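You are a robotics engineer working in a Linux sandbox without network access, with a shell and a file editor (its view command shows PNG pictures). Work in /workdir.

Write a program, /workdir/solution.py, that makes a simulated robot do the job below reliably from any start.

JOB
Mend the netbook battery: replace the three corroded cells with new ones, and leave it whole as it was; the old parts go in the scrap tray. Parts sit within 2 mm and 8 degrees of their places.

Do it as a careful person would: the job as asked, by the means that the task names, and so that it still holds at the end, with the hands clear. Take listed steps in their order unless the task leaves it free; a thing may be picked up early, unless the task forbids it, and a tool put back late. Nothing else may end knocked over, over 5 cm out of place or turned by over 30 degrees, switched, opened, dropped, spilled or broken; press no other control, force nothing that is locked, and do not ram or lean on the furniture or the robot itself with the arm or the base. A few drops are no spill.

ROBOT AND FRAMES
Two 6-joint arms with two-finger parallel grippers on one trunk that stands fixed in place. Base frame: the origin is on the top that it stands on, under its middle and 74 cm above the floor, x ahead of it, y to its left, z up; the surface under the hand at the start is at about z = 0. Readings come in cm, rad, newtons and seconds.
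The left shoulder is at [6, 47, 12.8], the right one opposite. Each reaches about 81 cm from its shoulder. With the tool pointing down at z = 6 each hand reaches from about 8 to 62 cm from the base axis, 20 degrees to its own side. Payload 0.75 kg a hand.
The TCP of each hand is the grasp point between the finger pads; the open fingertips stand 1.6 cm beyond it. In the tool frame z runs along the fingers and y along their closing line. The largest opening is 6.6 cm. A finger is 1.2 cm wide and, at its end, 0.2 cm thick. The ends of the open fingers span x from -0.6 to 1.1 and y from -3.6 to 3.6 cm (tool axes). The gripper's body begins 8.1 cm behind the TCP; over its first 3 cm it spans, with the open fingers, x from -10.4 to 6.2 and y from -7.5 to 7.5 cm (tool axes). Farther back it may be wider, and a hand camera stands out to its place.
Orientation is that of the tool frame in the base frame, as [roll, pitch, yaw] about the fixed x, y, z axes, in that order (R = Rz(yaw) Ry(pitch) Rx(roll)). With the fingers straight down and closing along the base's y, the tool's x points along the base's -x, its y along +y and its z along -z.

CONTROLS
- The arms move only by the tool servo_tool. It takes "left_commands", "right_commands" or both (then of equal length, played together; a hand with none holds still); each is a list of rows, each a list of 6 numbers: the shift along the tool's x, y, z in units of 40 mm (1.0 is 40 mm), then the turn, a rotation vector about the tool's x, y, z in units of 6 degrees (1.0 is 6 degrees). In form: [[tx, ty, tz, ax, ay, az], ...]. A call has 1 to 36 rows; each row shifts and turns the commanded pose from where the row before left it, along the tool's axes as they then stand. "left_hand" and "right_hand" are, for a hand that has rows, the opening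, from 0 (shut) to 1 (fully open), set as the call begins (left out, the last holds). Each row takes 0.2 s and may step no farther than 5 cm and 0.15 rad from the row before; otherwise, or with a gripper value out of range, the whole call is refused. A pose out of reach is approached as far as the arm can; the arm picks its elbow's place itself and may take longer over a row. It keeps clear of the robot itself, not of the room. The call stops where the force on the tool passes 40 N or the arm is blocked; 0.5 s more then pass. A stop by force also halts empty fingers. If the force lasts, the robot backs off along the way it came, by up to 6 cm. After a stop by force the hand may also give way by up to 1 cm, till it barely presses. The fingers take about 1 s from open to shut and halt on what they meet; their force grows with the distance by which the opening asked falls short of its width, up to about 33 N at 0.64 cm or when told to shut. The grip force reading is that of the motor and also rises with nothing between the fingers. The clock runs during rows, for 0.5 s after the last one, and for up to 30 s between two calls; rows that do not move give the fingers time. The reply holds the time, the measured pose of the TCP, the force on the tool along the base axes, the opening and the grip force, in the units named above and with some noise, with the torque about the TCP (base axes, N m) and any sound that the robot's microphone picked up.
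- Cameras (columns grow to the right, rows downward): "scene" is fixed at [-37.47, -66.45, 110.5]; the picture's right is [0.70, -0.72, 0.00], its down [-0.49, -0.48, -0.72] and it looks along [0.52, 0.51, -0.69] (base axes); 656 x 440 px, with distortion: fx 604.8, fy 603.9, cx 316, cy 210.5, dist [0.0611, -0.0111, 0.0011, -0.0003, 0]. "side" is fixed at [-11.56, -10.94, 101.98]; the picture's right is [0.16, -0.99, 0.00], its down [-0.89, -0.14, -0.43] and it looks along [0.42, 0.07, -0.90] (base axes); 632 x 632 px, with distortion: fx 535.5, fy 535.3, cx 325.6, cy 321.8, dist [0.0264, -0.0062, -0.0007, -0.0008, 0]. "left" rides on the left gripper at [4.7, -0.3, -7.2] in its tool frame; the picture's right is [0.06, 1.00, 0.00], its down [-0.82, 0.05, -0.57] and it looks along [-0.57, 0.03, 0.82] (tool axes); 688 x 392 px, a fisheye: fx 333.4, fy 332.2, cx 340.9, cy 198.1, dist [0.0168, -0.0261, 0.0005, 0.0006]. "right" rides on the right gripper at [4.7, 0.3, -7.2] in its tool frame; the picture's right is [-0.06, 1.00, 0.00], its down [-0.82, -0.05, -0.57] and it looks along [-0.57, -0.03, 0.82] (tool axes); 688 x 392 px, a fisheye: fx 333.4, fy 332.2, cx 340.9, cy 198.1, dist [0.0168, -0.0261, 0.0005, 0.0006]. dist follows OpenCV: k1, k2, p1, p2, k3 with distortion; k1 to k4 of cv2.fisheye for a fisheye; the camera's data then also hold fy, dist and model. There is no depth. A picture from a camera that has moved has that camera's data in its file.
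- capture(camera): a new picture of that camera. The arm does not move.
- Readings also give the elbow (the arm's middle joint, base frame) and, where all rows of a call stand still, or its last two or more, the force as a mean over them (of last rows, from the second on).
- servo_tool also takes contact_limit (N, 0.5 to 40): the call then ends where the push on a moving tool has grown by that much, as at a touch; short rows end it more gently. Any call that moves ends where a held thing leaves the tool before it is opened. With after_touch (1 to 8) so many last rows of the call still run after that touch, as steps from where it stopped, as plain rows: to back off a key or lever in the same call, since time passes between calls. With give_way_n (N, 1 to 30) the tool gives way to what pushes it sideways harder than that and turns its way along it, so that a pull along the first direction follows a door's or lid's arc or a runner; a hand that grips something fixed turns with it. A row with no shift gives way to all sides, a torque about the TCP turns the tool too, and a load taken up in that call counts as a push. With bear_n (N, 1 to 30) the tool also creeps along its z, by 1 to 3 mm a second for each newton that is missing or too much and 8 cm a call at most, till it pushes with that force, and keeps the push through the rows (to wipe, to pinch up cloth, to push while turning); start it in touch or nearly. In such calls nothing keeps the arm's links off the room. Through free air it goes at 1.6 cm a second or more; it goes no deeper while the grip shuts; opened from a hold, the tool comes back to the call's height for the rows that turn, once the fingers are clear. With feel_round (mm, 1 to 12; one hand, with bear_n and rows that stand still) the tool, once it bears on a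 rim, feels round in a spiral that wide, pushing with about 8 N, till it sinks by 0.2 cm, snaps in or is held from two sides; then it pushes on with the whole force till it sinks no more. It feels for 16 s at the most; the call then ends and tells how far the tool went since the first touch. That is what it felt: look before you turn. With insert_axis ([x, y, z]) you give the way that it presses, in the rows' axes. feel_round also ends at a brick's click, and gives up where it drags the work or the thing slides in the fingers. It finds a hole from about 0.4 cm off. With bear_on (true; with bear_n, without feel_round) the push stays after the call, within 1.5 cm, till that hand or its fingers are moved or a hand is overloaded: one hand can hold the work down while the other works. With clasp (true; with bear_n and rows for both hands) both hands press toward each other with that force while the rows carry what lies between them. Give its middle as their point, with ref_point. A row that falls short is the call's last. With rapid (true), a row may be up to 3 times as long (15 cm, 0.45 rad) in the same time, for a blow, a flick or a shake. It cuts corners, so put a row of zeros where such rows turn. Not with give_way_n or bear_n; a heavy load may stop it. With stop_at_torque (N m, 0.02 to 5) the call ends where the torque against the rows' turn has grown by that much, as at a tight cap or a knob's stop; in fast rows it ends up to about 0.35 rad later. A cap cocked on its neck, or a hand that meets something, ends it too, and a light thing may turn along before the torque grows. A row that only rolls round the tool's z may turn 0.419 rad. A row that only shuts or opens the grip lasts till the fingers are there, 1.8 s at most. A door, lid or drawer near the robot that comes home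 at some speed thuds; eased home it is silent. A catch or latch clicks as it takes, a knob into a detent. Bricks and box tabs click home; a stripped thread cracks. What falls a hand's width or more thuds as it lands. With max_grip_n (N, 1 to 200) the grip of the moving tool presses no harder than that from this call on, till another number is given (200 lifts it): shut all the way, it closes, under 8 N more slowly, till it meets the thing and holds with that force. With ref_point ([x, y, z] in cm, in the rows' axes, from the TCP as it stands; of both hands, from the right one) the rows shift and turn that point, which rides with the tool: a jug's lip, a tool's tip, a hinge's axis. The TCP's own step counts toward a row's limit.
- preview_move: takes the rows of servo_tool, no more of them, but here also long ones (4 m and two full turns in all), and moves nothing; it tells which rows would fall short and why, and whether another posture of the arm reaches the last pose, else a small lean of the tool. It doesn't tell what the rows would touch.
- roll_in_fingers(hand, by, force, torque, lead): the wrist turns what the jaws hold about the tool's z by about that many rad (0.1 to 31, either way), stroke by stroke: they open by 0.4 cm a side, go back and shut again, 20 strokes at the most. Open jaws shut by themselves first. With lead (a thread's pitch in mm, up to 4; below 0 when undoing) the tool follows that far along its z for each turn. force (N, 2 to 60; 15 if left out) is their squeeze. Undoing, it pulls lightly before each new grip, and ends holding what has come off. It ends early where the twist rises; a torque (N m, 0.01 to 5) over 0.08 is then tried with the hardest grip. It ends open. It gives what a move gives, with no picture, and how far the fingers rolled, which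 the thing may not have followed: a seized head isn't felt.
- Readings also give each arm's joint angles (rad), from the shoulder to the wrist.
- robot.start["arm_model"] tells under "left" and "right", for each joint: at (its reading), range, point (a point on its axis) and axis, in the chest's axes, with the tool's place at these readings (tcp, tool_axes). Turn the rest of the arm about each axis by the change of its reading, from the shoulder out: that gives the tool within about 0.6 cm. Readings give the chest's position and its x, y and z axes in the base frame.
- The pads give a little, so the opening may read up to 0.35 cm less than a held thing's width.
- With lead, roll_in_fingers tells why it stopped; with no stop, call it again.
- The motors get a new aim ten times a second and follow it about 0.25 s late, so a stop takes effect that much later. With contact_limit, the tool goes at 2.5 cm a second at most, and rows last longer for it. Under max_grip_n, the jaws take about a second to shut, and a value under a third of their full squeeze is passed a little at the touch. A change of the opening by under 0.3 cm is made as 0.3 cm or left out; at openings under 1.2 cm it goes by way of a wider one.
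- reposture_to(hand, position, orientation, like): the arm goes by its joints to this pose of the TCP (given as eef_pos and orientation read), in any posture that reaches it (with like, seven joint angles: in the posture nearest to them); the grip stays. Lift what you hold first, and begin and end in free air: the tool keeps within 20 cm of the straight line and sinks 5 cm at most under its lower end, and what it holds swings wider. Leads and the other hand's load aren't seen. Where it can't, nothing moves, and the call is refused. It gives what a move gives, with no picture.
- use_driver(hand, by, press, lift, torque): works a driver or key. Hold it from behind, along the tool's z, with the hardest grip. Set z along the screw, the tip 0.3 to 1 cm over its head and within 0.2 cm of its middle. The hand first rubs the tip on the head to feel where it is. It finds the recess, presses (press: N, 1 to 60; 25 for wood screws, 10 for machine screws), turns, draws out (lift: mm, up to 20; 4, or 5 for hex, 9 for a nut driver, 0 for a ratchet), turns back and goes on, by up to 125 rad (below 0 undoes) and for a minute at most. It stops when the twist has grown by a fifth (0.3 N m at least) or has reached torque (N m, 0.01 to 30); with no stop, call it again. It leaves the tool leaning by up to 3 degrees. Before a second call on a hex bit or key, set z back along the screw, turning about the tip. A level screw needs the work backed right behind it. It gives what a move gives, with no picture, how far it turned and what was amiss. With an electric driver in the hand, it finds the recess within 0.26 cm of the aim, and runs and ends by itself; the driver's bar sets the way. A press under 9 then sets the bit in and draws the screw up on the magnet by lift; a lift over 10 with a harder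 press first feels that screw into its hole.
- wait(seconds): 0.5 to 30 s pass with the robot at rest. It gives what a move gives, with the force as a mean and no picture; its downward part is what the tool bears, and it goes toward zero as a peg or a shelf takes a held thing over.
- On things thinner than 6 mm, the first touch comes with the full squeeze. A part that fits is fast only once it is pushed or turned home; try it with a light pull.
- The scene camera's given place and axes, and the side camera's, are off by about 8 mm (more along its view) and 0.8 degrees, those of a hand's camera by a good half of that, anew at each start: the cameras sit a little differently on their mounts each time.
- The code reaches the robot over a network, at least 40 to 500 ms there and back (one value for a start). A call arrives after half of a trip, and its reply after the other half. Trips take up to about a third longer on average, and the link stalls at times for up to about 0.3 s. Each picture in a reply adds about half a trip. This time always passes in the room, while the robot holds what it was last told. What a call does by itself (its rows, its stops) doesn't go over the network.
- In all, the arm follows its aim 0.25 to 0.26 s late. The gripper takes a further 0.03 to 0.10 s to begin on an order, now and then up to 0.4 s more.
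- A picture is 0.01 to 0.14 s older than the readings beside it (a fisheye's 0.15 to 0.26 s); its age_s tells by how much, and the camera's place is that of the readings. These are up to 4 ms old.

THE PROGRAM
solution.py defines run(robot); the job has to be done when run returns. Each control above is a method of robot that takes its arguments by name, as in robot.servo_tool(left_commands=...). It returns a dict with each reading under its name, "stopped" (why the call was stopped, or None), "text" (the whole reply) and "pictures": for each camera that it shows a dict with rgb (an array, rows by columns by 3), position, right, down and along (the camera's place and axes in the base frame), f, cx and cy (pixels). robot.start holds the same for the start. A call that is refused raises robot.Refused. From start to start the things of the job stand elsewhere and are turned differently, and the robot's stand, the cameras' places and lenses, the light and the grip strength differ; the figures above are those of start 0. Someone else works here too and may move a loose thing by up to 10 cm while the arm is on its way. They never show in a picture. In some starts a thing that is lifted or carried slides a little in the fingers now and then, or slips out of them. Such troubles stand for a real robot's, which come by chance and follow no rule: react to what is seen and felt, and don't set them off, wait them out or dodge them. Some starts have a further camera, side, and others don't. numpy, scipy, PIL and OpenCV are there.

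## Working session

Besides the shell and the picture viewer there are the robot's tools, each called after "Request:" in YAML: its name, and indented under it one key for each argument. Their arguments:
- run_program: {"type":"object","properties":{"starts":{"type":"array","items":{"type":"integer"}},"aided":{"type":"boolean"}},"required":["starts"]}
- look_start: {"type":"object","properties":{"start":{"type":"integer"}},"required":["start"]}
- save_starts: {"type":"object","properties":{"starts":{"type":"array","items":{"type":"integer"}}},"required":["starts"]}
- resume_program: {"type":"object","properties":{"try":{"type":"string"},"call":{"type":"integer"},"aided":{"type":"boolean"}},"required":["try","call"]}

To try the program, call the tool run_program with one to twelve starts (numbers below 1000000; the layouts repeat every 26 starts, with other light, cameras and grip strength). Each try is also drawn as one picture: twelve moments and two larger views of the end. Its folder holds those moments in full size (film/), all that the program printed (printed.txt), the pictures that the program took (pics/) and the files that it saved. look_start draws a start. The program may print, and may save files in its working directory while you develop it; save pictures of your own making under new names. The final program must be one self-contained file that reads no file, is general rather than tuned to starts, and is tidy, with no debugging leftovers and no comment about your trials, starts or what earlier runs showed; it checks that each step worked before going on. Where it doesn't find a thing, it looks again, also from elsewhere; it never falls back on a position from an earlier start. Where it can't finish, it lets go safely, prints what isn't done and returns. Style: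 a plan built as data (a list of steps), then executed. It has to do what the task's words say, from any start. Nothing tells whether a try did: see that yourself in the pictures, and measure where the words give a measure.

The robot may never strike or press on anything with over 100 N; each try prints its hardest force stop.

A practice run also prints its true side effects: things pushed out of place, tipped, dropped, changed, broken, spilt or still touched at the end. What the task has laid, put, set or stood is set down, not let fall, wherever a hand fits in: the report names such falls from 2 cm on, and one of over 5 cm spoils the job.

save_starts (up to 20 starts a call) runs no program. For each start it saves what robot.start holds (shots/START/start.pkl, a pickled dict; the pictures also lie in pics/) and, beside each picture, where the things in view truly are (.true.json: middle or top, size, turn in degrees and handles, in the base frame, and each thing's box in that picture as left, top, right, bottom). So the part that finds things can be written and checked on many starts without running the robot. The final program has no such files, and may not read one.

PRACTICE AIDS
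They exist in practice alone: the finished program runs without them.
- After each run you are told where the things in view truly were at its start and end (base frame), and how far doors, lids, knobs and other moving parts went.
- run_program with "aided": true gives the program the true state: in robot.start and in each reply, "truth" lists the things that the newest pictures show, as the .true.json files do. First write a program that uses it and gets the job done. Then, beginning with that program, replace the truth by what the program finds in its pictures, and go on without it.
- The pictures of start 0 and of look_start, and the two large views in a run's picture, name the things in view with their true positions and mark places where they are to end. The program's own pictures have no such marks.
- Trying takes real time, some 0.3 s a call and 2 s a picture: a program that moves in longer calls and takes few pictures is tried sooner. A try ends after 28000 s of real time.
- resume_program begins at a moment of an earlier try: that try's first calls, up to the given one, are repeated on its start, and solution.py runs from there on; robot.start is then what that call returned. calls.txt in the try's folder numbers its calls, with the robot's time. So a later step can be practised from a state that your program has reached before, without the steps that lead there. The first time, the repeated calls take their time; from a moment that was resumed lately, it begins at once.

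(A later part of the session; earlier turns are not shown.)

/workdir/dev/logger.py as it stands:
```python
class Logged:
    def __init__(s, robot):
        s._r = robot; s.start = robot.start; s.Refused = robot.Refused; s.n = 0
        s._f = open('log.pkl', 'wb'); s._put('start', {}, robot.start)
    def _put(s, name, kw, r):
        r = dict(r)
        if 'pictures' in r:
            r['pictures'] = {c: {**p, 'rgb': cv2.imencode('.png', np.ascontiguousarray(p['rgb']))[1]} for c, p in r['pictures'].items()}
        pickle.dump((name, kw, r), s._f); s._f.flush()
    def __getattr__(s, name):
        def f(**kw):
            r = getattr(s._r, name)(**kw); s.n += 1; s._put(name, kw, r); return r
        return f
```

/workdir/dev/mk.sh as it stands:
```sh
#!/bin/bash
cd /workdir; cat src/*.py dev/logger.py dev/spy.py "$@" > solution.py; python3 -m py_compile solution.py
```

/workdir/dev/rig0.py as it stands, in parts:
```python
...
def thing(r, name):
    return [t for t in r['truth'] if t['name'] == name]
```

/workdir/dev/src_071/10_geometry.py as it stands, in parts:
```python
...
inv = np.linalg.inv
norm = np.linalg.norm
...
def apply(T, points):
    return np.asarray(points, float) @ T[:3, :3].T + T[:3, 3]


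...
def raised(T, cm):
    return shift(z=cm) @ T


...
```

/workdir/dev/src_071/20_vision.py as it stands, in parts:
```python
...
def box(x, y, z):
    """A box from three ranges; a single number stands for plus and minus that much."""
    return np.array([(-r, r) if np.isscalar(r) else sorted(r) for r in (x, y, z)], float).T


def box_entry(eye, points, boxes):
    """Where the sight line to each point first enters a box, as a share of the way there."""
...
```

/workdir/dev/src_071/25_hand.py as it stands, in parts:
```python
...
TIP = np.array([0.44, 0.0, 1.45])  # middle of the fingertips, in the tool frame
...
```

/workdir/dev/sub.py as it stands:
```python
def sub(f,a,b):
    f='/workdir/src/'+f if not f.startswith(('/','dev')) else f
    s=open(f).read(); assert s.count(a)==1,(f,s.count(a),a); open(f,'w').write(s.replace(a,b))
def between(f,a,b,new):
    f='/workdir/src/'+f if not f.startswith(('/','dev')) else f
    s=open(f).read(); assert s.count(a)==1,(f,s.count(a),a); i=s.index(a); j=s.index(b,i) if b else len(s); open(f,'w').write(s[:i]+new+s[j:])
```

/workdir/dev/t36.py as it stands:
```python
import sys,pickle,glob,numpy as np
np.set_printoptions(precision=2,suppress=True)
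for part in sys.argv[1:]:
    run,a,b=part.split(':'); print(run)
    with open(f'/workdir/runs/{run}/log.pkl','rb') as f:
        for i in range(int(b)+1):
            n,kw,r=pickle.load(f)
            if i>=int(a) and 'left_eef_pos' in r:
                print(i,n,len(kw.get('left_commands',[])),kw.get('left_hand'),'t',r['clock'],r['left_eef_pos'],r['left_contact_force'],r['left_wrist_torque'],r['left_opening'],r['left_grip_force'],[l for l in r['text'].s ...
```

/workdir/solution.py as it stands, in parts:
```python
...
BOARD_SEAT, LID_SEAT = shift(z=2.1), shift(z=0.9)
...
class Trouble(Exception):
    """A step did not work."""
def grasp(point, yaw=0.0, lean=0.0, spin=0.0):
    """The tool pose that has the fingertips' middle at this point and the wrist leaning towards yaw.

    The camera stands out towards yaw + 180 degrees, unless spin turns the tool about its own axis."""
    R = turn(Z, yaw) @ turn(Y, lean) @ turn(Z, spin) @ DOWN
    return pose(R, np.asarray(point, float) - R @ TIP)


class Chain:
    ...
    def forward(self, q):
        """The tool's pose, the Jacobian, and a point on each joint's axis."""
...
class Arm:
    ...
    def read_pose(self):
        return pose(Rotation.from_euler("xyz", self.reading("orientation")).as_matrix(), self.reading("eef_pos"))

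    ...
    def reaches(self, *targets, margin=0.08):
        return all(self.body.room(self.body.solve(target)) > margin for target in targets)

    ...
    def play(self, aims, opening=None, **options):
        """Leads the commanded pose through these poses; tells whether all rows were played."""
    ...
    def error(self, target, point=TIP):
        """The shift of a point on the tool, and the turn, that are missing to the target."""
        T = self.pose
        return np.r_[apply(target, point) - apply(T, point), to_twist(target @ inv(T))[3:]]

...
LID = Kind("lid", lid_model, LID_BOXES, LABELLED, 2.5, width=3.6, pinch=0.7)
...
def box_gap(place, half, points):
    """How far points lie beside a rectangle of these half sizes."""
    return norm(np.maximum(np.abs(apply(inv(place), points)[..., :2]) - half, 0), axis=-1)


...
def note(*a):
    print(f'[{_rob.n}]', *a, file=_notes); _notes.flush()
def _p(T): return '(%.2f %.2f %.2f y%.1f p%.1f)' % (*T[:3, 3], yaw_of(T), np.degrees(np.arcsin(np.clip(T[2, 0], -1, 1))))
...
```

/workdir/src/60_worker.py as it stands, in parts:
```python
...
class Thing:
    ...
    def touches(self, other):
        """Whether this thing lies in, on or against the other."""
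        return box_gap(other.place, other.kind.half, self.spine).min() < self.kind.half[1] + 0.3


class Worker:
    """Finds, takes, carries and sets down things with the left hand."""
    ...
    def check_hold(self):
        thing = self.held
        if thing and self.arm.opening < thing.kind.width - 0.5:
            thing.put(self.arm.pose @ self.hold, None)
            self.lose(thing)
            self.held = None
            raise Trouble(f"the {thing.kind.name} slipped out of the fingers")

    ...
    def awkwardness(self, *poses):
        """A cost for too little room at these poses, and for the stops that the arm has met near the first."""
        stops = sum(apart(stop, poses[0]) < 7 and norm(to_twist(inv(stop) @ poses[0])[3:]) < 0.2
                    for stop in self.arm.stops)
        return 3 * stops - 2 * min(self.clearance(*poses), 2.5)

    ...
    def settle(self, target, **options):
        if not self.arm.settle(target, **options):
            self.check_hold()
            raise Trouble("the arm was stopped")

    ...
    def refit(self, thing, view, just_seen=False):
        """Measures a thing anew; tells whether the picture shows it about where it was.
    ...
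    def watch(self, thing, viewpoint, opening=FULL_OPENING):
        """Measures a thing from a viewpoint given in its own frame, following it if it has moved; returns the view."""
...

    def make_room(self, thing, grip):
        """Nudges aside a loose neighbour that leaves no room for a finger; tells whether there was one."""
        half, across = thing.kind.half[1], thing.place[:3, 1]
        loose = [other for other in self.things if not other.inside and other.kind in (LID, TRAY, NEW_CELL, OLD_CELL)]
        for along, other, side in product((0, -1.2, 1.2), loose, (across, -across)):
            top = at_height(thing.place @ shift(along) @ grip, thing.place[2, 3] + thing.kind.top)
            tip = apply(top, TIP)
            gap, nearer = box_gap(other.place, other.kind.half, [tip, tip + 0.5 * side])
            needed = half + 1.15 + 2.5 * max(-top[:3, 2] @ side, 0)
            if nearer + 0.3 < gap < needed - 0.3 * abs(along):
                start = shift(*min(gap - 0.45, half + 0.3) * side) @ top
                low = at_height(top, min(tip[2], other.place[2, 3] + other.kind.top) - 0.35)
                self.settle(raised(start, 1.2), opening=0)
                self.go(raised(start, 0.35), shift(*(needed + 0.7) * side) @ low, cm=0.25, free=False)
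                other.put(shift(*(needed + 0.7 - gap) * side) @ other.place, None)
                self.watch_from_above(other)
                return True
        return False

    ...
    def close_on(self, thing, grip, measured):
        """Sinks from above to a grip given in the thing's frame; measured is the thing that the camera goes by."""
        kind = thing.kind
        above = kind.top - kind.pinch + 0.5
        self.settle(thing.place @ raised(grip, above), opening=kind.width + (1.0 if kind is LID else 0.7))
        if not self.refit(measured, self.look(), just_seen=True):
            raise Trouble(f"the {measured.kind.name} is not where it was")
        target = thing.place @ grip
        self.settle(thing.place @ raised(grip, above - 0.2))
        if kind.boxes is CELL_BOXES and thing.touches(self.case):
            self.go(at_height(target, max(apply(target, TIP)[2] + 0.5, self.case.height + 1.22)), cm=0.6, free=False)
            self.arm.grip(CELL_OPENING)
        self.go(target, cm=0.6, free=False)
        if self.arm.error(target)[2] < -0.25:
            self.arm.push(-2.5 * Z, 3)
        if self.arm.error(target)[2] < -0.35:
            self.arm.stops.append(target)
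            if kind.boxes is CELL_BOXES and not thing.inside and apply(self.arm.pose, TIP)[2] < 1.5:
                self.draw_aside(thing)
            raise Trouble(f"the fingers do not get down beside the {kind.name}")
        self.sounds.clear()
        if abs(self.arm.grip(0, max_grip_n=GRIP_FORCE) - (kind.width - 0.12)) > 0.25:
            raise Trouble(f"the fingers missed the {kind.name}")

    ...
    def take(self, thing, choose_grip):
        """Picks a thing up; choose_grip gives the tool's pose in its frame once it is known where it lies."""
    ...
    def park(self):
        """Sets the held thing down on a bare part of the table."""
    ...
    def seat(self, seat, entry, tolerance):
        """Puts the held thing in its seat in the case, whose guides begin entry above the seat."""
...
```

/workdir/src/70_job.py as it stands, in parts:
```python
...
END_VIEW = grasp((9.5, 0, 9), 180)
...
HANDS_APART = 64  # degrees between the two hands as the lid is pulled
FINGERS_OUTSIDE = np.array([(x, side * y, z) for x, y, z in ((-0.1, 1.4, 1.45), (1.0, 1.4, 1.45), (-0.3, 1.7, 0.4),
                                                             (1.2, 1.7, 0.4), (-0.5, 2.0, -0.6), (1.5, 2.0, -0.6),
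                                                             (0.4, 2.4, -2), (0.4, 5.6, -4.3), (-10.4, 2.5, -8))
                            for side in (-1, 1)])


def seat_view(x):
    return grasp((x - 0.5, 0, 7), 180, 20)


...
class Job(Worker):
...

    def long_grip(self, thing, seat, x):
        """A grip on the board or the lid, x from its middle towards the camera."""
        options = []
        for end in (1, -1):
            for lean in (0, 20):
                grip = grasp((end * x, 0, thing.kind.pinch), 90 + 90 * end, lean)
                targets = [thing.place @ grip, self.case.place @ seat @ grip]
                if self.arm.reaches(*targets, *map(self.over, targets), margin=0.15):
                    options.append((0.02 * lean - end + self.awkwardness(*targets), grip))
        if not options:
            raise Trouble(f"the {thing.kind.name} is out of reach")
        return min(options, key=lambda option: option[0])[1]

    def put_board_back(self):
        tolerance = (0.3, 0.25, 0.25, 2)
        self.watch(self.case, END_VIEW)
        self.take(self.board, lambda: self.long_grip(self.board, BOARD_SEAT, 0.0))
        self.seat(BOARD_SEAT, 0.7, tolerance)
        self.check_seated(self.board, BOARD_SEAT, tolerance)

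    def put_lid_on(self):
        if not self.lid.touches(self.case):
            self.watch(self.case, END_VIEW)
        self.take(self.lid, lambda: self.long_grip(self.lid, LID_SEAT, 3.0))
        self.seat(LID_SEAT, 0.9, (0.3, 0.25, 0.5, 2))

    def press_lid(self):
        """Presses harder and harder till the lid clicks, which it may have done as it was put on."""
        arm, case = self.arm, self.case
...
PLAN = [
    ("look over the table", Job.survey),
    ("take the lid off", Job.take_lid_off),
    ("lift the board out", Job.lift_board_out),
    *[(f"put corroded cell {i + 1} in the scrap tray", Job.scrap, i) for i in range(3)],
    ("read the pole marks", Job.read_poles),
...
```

```bash
cd /workdir; cat src/25_hand.py; cat dev/fault.py; cat dev/resume.py; grep -n 'touches' src/*.py
```

```text
# ---------------------------------------------------------------- the hand as its camera sees it

TIP = np.array([0.44, 0.0, 1.45])  # middle of the fingertips, in the tool frame
WRIST = np.array([0.0, 0.0, -20.0])
FINGER_SHAPE = np.array([(-0.1, 0, 1.425), (0.98, -0.14, 1.425), (1.78, 0.97, -2), (2.1, 1.5, -3.5),
                         (2.4, 1.4, -3.9), (2.5, 4.4, -4.3), (2.5, 6, -6), (-1.5, 6, -7), (-1.5, 0, -7),
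                         (-1.12, 0, -4.5), (-0.69, 0, -2)])
SHUT_FINGERS = [box((-0.3, 1.2), 0.5, (0.4, 1.5)), box((-0.9, 1.9), 1.3, (-3, 0.4))]


def open_fingers(_eye):
    edges = Edges()
    for side in (-1, 1):
        tip, top, back, root, knee = (FINGER_SHAPE[[0, 1, 2, 9, 10]] + 3.3 * Y) * (1, side, 1)
        edges += (line(tip, tip + 1.08 * X, -Z, "finger", 0.06) + line(tip, knee, X, "finger", 0.15)
                  + line(knee, root, X, "finger", 0.2) + line(top, back, -X, "finger", 0.15))
    return edges


def fit_mount(view, stated):
    """The camera's true pose in the tool frame, from a picture of the open fingers."""
    found = search_pose(view, inv(stated), open_fingers, {0: (1.4, 0.08), 1: (1.2, 0.08), 2: (1.6, 0.12)})
    fit = fit_pose(view, inv(stated), open_fingers, spread(0.4, 0.4), found)
    return inv(fit.T), fit.share


def finger_mask(view, mount, opening):
    mask = np.zeros(view.raw.shape[:2], np.uint8)
    rim = np.concatenate([np.linspace(a, b, 6)[:-1] for a, b in zip(FINGER_SHAPE, np.roll(FINGER_SHAPE, -1, 0))])
    for side in (-1, 1):
        uv = view.project(apply(inv(mount), (rim + opening / 2 * Y) * (1, side, 1)))
        cv2.fillPoly(mask, [np.rint(uv).astype(np.int32)], 1)
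    return cv2.dilate(mask, np.ones((5, 5))) > 0
_F = {'n': 0, 'k': None, 'rng': None}
_go = Worker.go
def _faulty_go(s, *a, **k):
    _go(s, *a, **k)
    if s.held and _F['k'] is not None:
        _F['n'] += 1
        if _F['n'] == _F['k']:
            _F['k'] = None
            note('DROP', s.held.kind.name, _p(s.arm.pose @ s.hold))
            s.arm.play([s.arm.aim] * 3, s.held.kind.width + 1.2); s.arm.play([s.arm.aim] * 3, 0)
            s.check_hold()
Worker.go = _faulty_go
_attempt2 = attempt
def attempt(job, title, action, *a):
    if _F['rng'] is None: _F['rng'] = np.random.default_rng(int(abs(job.arm.read_pose[0, 3]) * 100) + SEED)
    _F['n'], _F['k'] = 0, int(_F['rng'].choice([1, 1, 2, 2, 3, 9]))
    return _attempt2(job, title, action, *a)
import sys; sys.path.insert(0, '/workdir/dev')
def run(robot):
    """carries the state of an earlier try (replayed up to CALL, the next call being a capture) over to this build"""
    global _notes, _rob
    from rp import replay
    job = replay(RUN, CALL)['_job']
    _rob = Logged(robot); _notes = open('notes.txt', 'w')
    kinds = {k.name: k for k in (PACK, LID, CASE, BOARD, NEW_CELL, OLD_CELL, TRAY)}
    job.__class__ = Job; job.table.__class__ = Table
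    for a in (job.arm, job.helper):
        a.__class__ = Arm; a.robot = _rob; a.body.__class__ = a.motors.__class__ = Chain
    for t in job.things: t.__class__ = Thing; t.kind = kinds[t.kind.name]
    job.recover()
    for step in PLAN[FIRST:LAST]:
        if not attempt(job, *step): print('FAILED'); return
    print('done')
src/60_worker.py:66:    def touches(self, other):
src/60_worker.py:174:        if thing.kind is LID and thing.touches(self.case):
src/60_worker.py:322:        if kind.boxes is CELL_BOXES and thing.touches(self.case):
src/70_job.py:159:        elif lid.touches(case):
src/70_job.py:164:        if self.board.touches(self.case):
src/70_job.py:303:        if not self.lid.touches(self.case):
```

```bash
cd /workdir; cp -r src dev/src_076; python3 - <<'E'
import sys; sys.path.insert(0,'/workdir/dev')
from sub import *
FO='''FINGERS_OUTSIDE = np.array([(x, side * y, z) for x, y, z in ((-0.1, 1.4, 1.45), (1.0, 1.4, 1.45), (-0.3, 1.7, 0.4),
                                                             (1.2, 1.7, 0.4), (-0.5, 2.0, -0.6), (1.5, 2.0, -0.6),
                                                             (0.4, 2.4, -2), (0.4, 5.6, -4.3), (-10.4, 2.5, -8))
                            for side in (-1, 1)])
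'''
sub('70_job.py',FO,'')
sub('25_hand.py','''SHUT_FINGERS = [box((-0.3, 1.2), 0.5, (0.4, 1.5)), box((-0.9, 1.9), 1.3, (-3, 0.4))]
''','''SHUT_FINGERS = [box((-0.3, 1.2), 0.5, (0.4, 1.5)), box((-0.9, 1.9), 1.3, (-3, 0.4))]
# The outside of the fingers when they are open round a cell.
'''+FO)
sub('60_worker.py','''        """Whether this thing lies in, on or against the other."""
        return box_gap(other.place, other.kind.half, self.spine).min() < self.kind.half[1] + 0.3
''','''        """Whether this thing lies in, on or close beside the other."""
        return box_gap(other.place, other.kind.half, self.spine).min() < 1.55 * self.kind.half[1]
''')
sub('60_worker.py','''    def make_room(self, thing, grip):''','''    def obstructions(self, thing, grip):
        """How many points of the open fingers would meet other things on their way down to this grip."""
        wider = np.sign(FINGERS_OUTSIDE) * (0, thing.kind.width / 2 - 0.7, 0)
        points = np.r_[apply(raised(grip, 100), [TIP]), apply(grip, FINGERS_OUTSIDE + wider)]
        frames = [(apply(inv(other.place) @ thing.place, points), other) for other in self.things if other is not thing]
        return sum((box_entry(P[0], P[1:], other.kind.boxes) < 1).sum() for P, other in frames)

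    def make_room(self, thing, grip):''')
sub('60_worker.py','''        self.settle(thing.place @ raised(grip, above), opening=kind.width + (1.0 if kind is LID else 0.7))
        if not self.refit(measured''','''        start = thing.place @ raised(grip, above)
        self.settle(start, opening=kind.width + (1.0 if kind is LID else 0.7))
        if self.arm.error(start)[2] < -0.5:
            self.arm.stops.append(start)
            raise Trouble(f"the hand does not get down to the {kind.name}")
        if not self.refit(measured''')
sub('70_job.py','''        elif lid.touches(case):
            self.take(lid, lambda: self.long_grip(lid, LID_SEAT, 3.0))
            self.park()
''','''        elif lid.touches(case) or lid.height > 0.25:
            self.move_lid_aside()

    def move_lid_aside(self):
        """Takes a lid that has fallen on or beside something by its freest part, and lays it on the bare table."""
        self.take(self.lid, lambda: self.long_grip(self.lid, LID_SEAT, 3.0, 6.5, 9.8))
        self.park()
''')
between('70_job.py','    def long_grip(self','    def put_board_back','''    def long_grip(self, thing, seat, *distances):
        """A grip on the board or the lid, at one of these distances from its middle towards the camera."""
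        options = []
        for x, end, lean in product(distances, (1, -1), (0, 20)):
            grip = grasp((end * x, 0, thing.kind.pinch), 90 + 90 * end, lean)
            targets = [thing.place @ grip, self.case.place @ seat @ grip]
            if self.arm.reaches(*targets, *map(self.over, targets), margin=0.15):
                cost = 0.02 * lean + 0.1 * x - end + 3 * self.obstructions(thing, grip)
                options.append((cost + self.awkwardness(*targets), grip))
        if not options:
            raise Trouble(f"the {thing.kind.name} is out of reach")
        return min(options, key=lambda option: option[0])[1]

''')
between('70_job.py','    def put_lid_on(self','        self.seat(LID_SEAT','''    def put_lid_on(self):
        lid = self.lid
        if self.obstructions(lid, self.long_grip(lid, LID_SEAT, 3.0)):
            self.move_lid_aside()
        if not lid.touches(self.case):
            self.watch(self.case, END_VIEW)
        self.take(lid, lambda: self.long_grip(lid, LID_SEAT, 3.0))
''')
E
awk 'length>120' src/*.py; grep -n -A10 'def box_entry' src/20_vision.py; grep -n -A4 'def raised' src/10_geometry.py; grep -h 'settle l' runs/07[1-6]*/notes.txt | sed 's/.*\[ *//; s/\]//' | awk '{print $3}' | sort -g | head -12
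cat > dev/fault4.py <<'E'
# drops the lid once on its way from the case and once on its way back, near the case; the cells are left alone
_F = {'armed': False, 'rng': None}
_go = Worker.go
def _faulty_go(s, *a, **k):
    if s.held and _F['armed'] and s.held.kind is LID and norm((s.arm.pose - a[0])[:2, 3]) > 2:
        path = [s.arm.body.forward(q)[0] for q in s.arm.body.path(s.arm.q, a[0], 0.2, 1)]
        def near(T):
            gap = np.abs(apply(inv(s.case.place) @ T @ s.hold, LID.spine)[:, 1])
            return 1.0 < gap.max() and gap.min() < 4.5 and (T @ s.hold)[2, 3] > 3.0
        spots = [T for T in path if near(T)]
        if spots:
            _F['armed'] = False
            _go(s, spots[_F['rng'].integers(len(spots))], **k)
            note('DROP', s.held.kind.name, _p(inv(s.case.place) @ s.arm.pose @ s.hold))
            s.arm.play([s.arm.aim] * 3, s.held.kind.width + 1.2); s.arm.play([s.arm.aim] * 3, 0)
            s.check_hold()
    _go(s, *a, **k)
Worker.go = _faulty_go
_attempt2 = attempt
def attempt(job, title, action, *a):
    if _F['rng'] is None: _F['rng'] = np.random.default_rng(int(abs(job.arm.read_pose[0, 3]) * 100) + SEED)
    _F['armed'] = True
    return _attempt2(job, title, action, *a)
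PLAN[2:11] = [("see the case", lambda job: [job.watch(job.case, v) for v in (END_VIEW, seat_view(0))])]
del PLAN[-2]
E
dev/mk.sh; (echo; echo "RUN, CALL, FIRST, LAST = '076_start309', 64, 1, 3"; cat dev/resume.py) >> solution.py; sed -n 64,70p runs/076_start309/calls.txt
```

```text
146:def box_entry(eye, points, boxes):
147-    """Where the sight line to each point first enters a box, as a share of the way there."""
148-    first = np.full(len(points), np.inf)
149-    d = points - eye
150-    d = np.where(np.abs(d) < 1e-9, 1e-9, d)
151-    for lo, hi in boxes:
152-        a, b = (lo - eye) / d, (hi - eye) / d
153-        near, far = np.minimum(a, b).max(1), np.maximum(a, b).min(1)
154-        first = np.where((near < far) & (far > 0), np.minimum(first, near), first)
155-    return first
156-
62:def raised(T, cm):
63-    return shift(z=cm) @ T
64-
65-
66-def apart(A, B):
-0.99
-0.72
-0.34
-0.31
-0.25
-0.23
-0.23
-0.23
-0.23
-0.22
-0.22
-0.22
64 132.3 s servo_tool
65 134.0 s servo_tool
66 135.7 s servo_tool
67 138.0 s servo_tool
68 138.4 s capture
69 141.3 s servo_tool
70 141.7 s capture
```

```bash
cd /workdir; dev/mk.sh; (echo; echo "RUN, CALL, FIRST, LAST = '076_start309', 67, 1, 3"; cat dev/resume.py) >> solution.py
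```

```text
(no output)
```

Request:
resume_program:
  try: "076_start309"
  call: 67

```text
start 309: the program ran to its end; ended at 259 s after 67 calls; force stops 0; side effects: none; picture: runs/077_start309/film.png
truly, at the start (base frame, cm): green cell middle [48.9, 52.4, 0.9], turned -119.0 degrees; green cell middle [43.7, 19.2, 0.9], turned 159.0 degrees; green cell middle [27.6, 11.2, 0.9], turned 9.0 degrees; battery lid middle [35.6, 18.0, 2.2], turned -90.0 degrees; scrap tray top [39.2, -8.7, 0.4], turned -129.0 degrees; cell rest middle [37.6, 41.5, 0.7], turned -90.0 degrees; battery case middle [35.6, 18.0, 1.4], turned -90.0 degrees; battery leaflet middle [61.8, 23.7, 13.3], turned -83.0 degrees; scrap tray middle [39.2, -8.7, 1.2], turned -129.0 degrees
truly, at the end (base frame, cm): protection board middle [20.7, 21.6, 0.5], turned -89.0 degrees; green cell middle [48.9, 52.4, 0.9], turned -119.0 degrees; green cell middle [43.7, 19.2, 0.9], turned 159.0 degrees; green cell middle [27.6, 11.0, 0.9], turned 9.0 degrees; battery lid middle [26.8, 27.3, 1.3], turned -87.0 degrees; corroded cell middle [35.5, 24.8, 1.2], turned -89.0 degrees; corroded cell middle [35.6, 17.9, 1.2], turned -89.0 degrees; corroded cell middle [35.7, 11.0, 1.2], turned -89.0 degrees; scrap tray top [39.2, -8.7, 0.4], turned -129.0 degrees; battery case middle [35.7, 17.9, 1.4], turned -89.0 degrees; cell rest middle [37.6, 41.5, 0.7], turned -90.0 degrees; scrap tray middle [39.2, -8.7, 1.2], turned -129.0 degrees; battery leaflet middle [61.8, 23.7, 13.3], turned -83.0 degrees
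take the lid off: the lid slipped out of the fingers
log ends
take the lid off: the fingers do not get down beside the lid
take the lid off: the fingers do not get down beside the lid
take the lid off: the fingers do not get down beside the lid
done
```

```bash
cd /workdir; cut -c1-200 runs/077_start309/notes.txt | head -60; python3 dev/t36.py 077_start309:5:45 | cut -c1-140
```

```text
[0] RECOVER
[2]   recognise lid True (32.04 22.64 0.61 y-88.0 p0.1)
[2] STEP take the lid off t 149
[4]   refit lid OK (31.89 22.49 1.04 y-88.0 p0.2) sh 1.00 iv 1.00 n 116 sd [0.08 0.06 0.07] d [ 0.15 -0.35  0.28 -2.11 -0.12 -0.02]
[7]    settle l z 3.46 [ 0.08 -0.01  0.07  0.27]
[8]   refit lid OK (31.90 22.48 1.03 y-88.0 p0.2) sh 1.00 iv 1.00 n 116 sd [0.03 0.01 0.02] d [ 0.01  0.01  0.   -0.04  0.1   0.01]
[9]    settle l z 3.30 [-0.04 -0.02 -0.06 -0.3 ]
[11]    push l -2.5 tip [32.34 32.23  2.19] [10.1 -0.4 22.1] heard: pop True
[11] TROUBLE the fingers do not get down beside the lid ['take_lid_off:1644', 'move_lid_aside:1648', 'take:1409', 'close_on:1368']
[11] RECOVER
[12] STEP take the lid off t 170
[14]   refit lid OK (31.83 22.44 1.02 y-87.6 p0.0) sh 1.00 iv 1.00 n 116 sd [0.08 0.06 0.06] d [ 0.03 -0.06 -0.05  0.87 -0.13  0.46]
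[15]    settle l z 3.51 [-0.06  0.07 -0.05 -0.  ]
[16]   refit lid OK (31.84 22.43 1.01 y-87.6 p-0.0) sh 1.00 iv 1.00 n 116 sd [0.03 0.01 0.03] d [ 0.01  0.01  0.   -0.    0.04  0.  ]
[17]    settle l z 3.34 [ 0.01 -0.04  0.05 -0.1 ]
[19]    push l -2.5 tip [32.19 32.18  2.18] [ 8.8 -1.2 20.8] heard: pop True
[19] TROUBLE the fingers do not get down beside the lid ['take_lid_off:1644', 'move_lid_aside:1648', 'take:1409', 'close_on:1368']
[19] RECOVER
[20] STEP take the lid off t 182
[22]   refit lid OK (31.81 22.37 1.03 y-87.2 p0.1) sh 1.00 iv 0.66 n 76 sd [0.1  0.11 0.12] d [ 0.05 -0.04 -0.01 -0.12 -0.35  0.22]
[23]    settle l z 3.49 [ 0.04  0.07 -0.1  -0.11]
[24]   refit lid OK (31.79 22.37 1.01 y-87.2 p0.1) sh 1.00 iv 0.57 n 66 sd [0.02 0.02 0.04] d [ 0.01  0.   -0.03  0.    0.01 -0.01]
[25]    settle l z 3.30 [-0.01 -0.01  0.06 -0.05]
[27]    push l -2.5 tip [32.1  32.18  2.17] [ 8.7 -2.5 22.7] heard: pop True
[27] TROUBLE the fingers do not get down beside the lid ['take_lid_off:1644', 'move_lid_aside:1648', 'take:1409', 'close_on:1368']
[27] RECOVER
[28] STEP take the lid off t 195
[30]   refit lid OK (31.64 22.45 1.02 y-86.4 p-0.0) sh 1.00 iv 1.00 n 116 sd [0.08 0.06 0.06] d [-0.09 -0.14 -0.07 -0.01 -0.29  0.75]
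[31]    settle l z 3.51 [-0.05 -0.13  0.    0.35]
[32]   refit lid OK (31.64 22.44 1.03 y-86.5 p-0.0) sh 1.00 iv 1.00 n 116 sd [0.03 0.01 0.03] d [ 0.01  0.    0.01  0.01  0.02 -0.04]
[35]    settle l z 3.35 [-0.01  0.02 -0.06 -0.07]
[37]    grip (0,) 3.48
[39]   hold lid w 3.48 sh 0.99 iv 0.70 n 212 sd [0.01 0.02 0.03] d [-0.01  0.06 -0.16  0.06 -0.21  0.29]
[41]   hold lid w 3.48 sh 0.96 iv 0.70 n 209 sd [0.01 0.02 0.03] d [ 0.    0.    0.01  0.15 -0.07 -0.  ]
[44]   hold lid w 3.48 sh 0.70 iv 0.69 n 190 sd [0.01 0.02 0.03] d [ 0.02  0.    0.01  0.07 -0.14  0.02]
[44]   lower True (27.00 28.00 0.00 y-86.1 p0.0) [0.26 0.08 0.04 0.34]
[45]    grip (4.15,) 4.19
[47]   refit lid OK (27.09 27.80 -0.01 y-86.2 p0.0) sh 0.61 iv 1.00 n 260 sd [0.02 0.01 0.02] d [ 0.07  0.11 -0.01 -0.07 -0.2   0.08]
[47] STEP lift the board out t 224
[49]   refit case OK (36.09 18.41 -0.04 y-88.3 p0.0) sh 1.00 iv 0.88 n 165 sd [0.02 0.01 0.04] d [ 0.25  0.06 -0.04  0.   -0.1   0.7 ]
[51]   refit case OK (36.11 18.36 0.00 y-88.3 p0.0) sh 0.91 iv 0.59 n 102 sd [0.09 0.01 0.05] d [ 0.05  0.02  0.   -0.   -0.03 -0.01]
[53]    settle l z 3.53 [-0.01  0.02 -0.12  0.  ]
[54]   refit case OK (36.09 18.36 0.02 y-88.3 p0.0) sh 0.96 iv 0.48 n 85 sd [0.04 0.01 0.04] d [-0.   -0.01  0.02  0.    0.01  0.01]
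[55]    settle l z 3.35 [-0.02  0.   -0.06  0.03]
[57]    grip (0,) 1.27
[59]   hold board w 1.27 sh 0.97 iv 0.58 n 122 sd [0.01 0.01 0.03] d [-0.04 -0.01  0.04 -0.08  0.06 -0.03]
[61]   hold board w 1.27 sh 1.00 iv 0.59 n 125 sd [0.02 0.01 0.04] d [-0.01  0.01 -0.21  0.11 -0.22 -0.02]
[64]   hold board w 1.27 sh 1.00 iv 0.59 n 126 sd [0.02 0.01 0.04] d [ 0.01 -0.    0.   -0.1  -0.58  0.11]
[64]   lower True (21.00 22.00 0.00 y-88.4 p0.0) [0.09 0.09 0.09 0.04]
[65]    grip (1.96,) 1.98
[67]   refit board OK (21.09 21.93 0.09 y-88.0 p0.0) sh 0.98 iv 0.76 n 160 sd [0.02 0.01 0.05] d [-0.    0.01  0.09  0.02  0.06 -0.04]
077_start309
5 servo_tool 5 0.6969696969696969 t 159.2 [34.13, 30.92, 4.87] [-10.7, 3.8, 1.2] [-0.03, 0.05, 0.07] 4.58 0.1 []
6 servo_tool 3 0.6969696969696969 t 160.7 [33.84, 30.84, 4.89] [11.9, -3.6, -3.6] [0.02, -0.37, -0.06] 4.58 0.1 []
7 servo_tool 3 0.6969696969696969 t 162.2 [33.88, 30.86, 4.91] [-0.5, -0.3, -3.9] [-0.02, 0.41, 0.02] 4.58 0.1 []
9 servo_tool 3 None t 164.3 [33.91, 30.86, 4.88] [7.6, -2.1, 1.3] [0.03, 0.3, -0.1] 4.58 0.1 []
10 servo_tool 6 None t 166.4 [33.14, 30.75, 3.73] [12.2, -1.6, 17.9] [0.3, -0.05, -0.22] 4.47 0.0 []
11 servo_tool 3 None t 167.9 [33.14, 30.75, 3.72] [10.1, -0.4, 22.1] [0.34, -0.06, -0.18] 4.45 0.1 []
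12 servo_tool 7 None t 170.3 [33.04, 30.75, 7.37] [-0.2, 0.6, -7.8] [-0.07, -0.33, 0.06] 4.58 0.0 []
13 servo_tool 3 1.0 t 171.9 [32.57, 30.91, 7.53] [8.0, -3.5, -3.8] [-0.02, -0.32, 0.09] 6.57 0.1 []
15 servo_tool 5 0.6969696969696969 t 174.4 [33.83, 30.75, 5.09] [-10.2, 4.2, 1.9] [0.08, 0.32, -0.04] 4.58 0.0 []
17 servo_tool 3 None t 176.6 [33.67, 30.83, 4.82] [5.4, -0.8, 4.3] [0.03, 0.36, -0.01] 4.58 0.0 []
18 servo_tool 6 None t 178.7 [32.98, 30.71, 3.73] [10.3, 0.0, 17.7] [0.32, 0.01, -0.21] 4.46 0.1 []
19 servo_tool 3 None t 180.2 [32.98, 30.71, 3.72] [8.8, -1.2, 20.8] [0.29, 0.01, -0.21] 4.45 0.0 []
20 servo_tool 7 None t 182.5 [32.96, 30.67, 7.61] [-0.8, -0.4, -8.0] [-0.07, -0.32, 0.06] 4.58 0.0 []
21 servo_tool 5 1.0 t 184.4 [32.28, 30.34, 7.22] [-10.1, 6.2, -0.7] [-0.28, -0.26, 0.03] 6.57 0.0 []
23 servo_tool 5 0.6969696969696969 t 187.0 [33.23, 30.29, 4.71] [-10.6, 4.8, 2.1] [0.15, 0.34, 0.05] 4.58 0.0 []
25 servo_tool 3 None t 189.1 [33.16, 30.35, 4.35] [2.4, -1.7, 5.0] [0.07, 0.17, 0.0] 4.58 0.0 []
26 servo_tool 6 None t 191.3 [32.45, 30.3, 3.32] [8.7, -3.4, 17.9] [0.28, -0.13, -0.14] 4.49 0.1 []
27 servo_tool 3 None t 192.8 [32.45, 30.29, 3.3] [8.7, -2.5, 22.7] [0.26, -0.09, -0.1] 4.45 0.1 []
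28 servo_tool 7 None t 195.1 [32.38, 30.25, 7.0] [0.4, -0.5, -8.0] [-0.05, -0.37, -0.05] 4.58 0.0 []
29 servo_tool 5 1.0 t 197.1 [32.35, 30.72, 7.5] [12.2, -4.4, -2.1] [0.22, 0.23, -0.13] 6.57 0.0 []
31 servo_tool 5 0.6969696969696969 t 199.6 [33.46, 30.97, 5.04] [-10.4, 4.0, 1.4] [-0.08, 0.31, 0.01] 4.58 0.0 []
33 servo_tool 3 None t 201.8 [33.16, 30.76, 4.83] [7.6, -1.5, 1.3] [0.22, 0.3, -0.17] 4.58 0.0 []
34 servo_tool 3 None t 203.2 [33.35, 30.83, 5.02] [-9.1, 2.7, -1.4] [-0.14, -0.03, 0.05] 4.58 0.1 []
35 servo_tool 3 None t 204.8 [33.33, 30.81, 4.94] [5.9, -2.7, 3.2] [0.15, 0.29, -0.17] 4.58 0.2 []
36 servo_tool 6 None t 207.0 [32.15, 30.72, 3.25] [2.8, 0.2, 4.4] [0.14, 0.32, -0.11] 4.58 0.0 []
37 servo_tool 1 0.0 t 208.3 [32.14, 30.63, 3.22] [-3.9, 1.6, 5.2] [-0.05, -0.36, 0.05] 3.48 32.9 []
38 servo_tool 7 None t 210.6 [32.09, 30.62, 7.1] [0.0, -0.2, -8.5] [-0.04, -0.31, 0.08] 3.48 32.2 []
40 servo_tool 7 None t 213.7 [26.22, 36.28, 6.61] [9.0, -3.9, 0.4] [0.08, 0.36, -0.02] 3.48 32.8 []
42 servo_tool 6 None t 216.5 [26.13, 36.36, 3.12] [1.7, 0.6, 5.4] [0.06, 0.36, 0.01] 3.48 33.1 []
43 servo_tool 5 None t 218.4 [26.29, 36.3, 2.5] [1.6, -1.4, 6.7] [0.0, 0.28, -0.09] 3.48 33.4 []
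45 servo_tool 3 0.6287878787878789 t 220.8 [26.2, 36.36, 2.38] [0.2, -1.4, 4.5] [0.12, 0.25, -0.03] 4.19 0.0 []
```

```bash
cd /workdir; python3 - <<'E'
import sys; sys.path.insert(0,'/workdir/dev')
from sub import *
sub('60_worker.py','''        if self.arm.error(target)[2] < -0.35:
''','''        if self.arm.error(target)[2] < (-0.75 if kind is LID and not thing.inside else -0.35):
''')
E
dev/mk.sh; (echo; echo SEED=1; cat dev/fault4.py) >> solution.py
```

```text
(no output)
```

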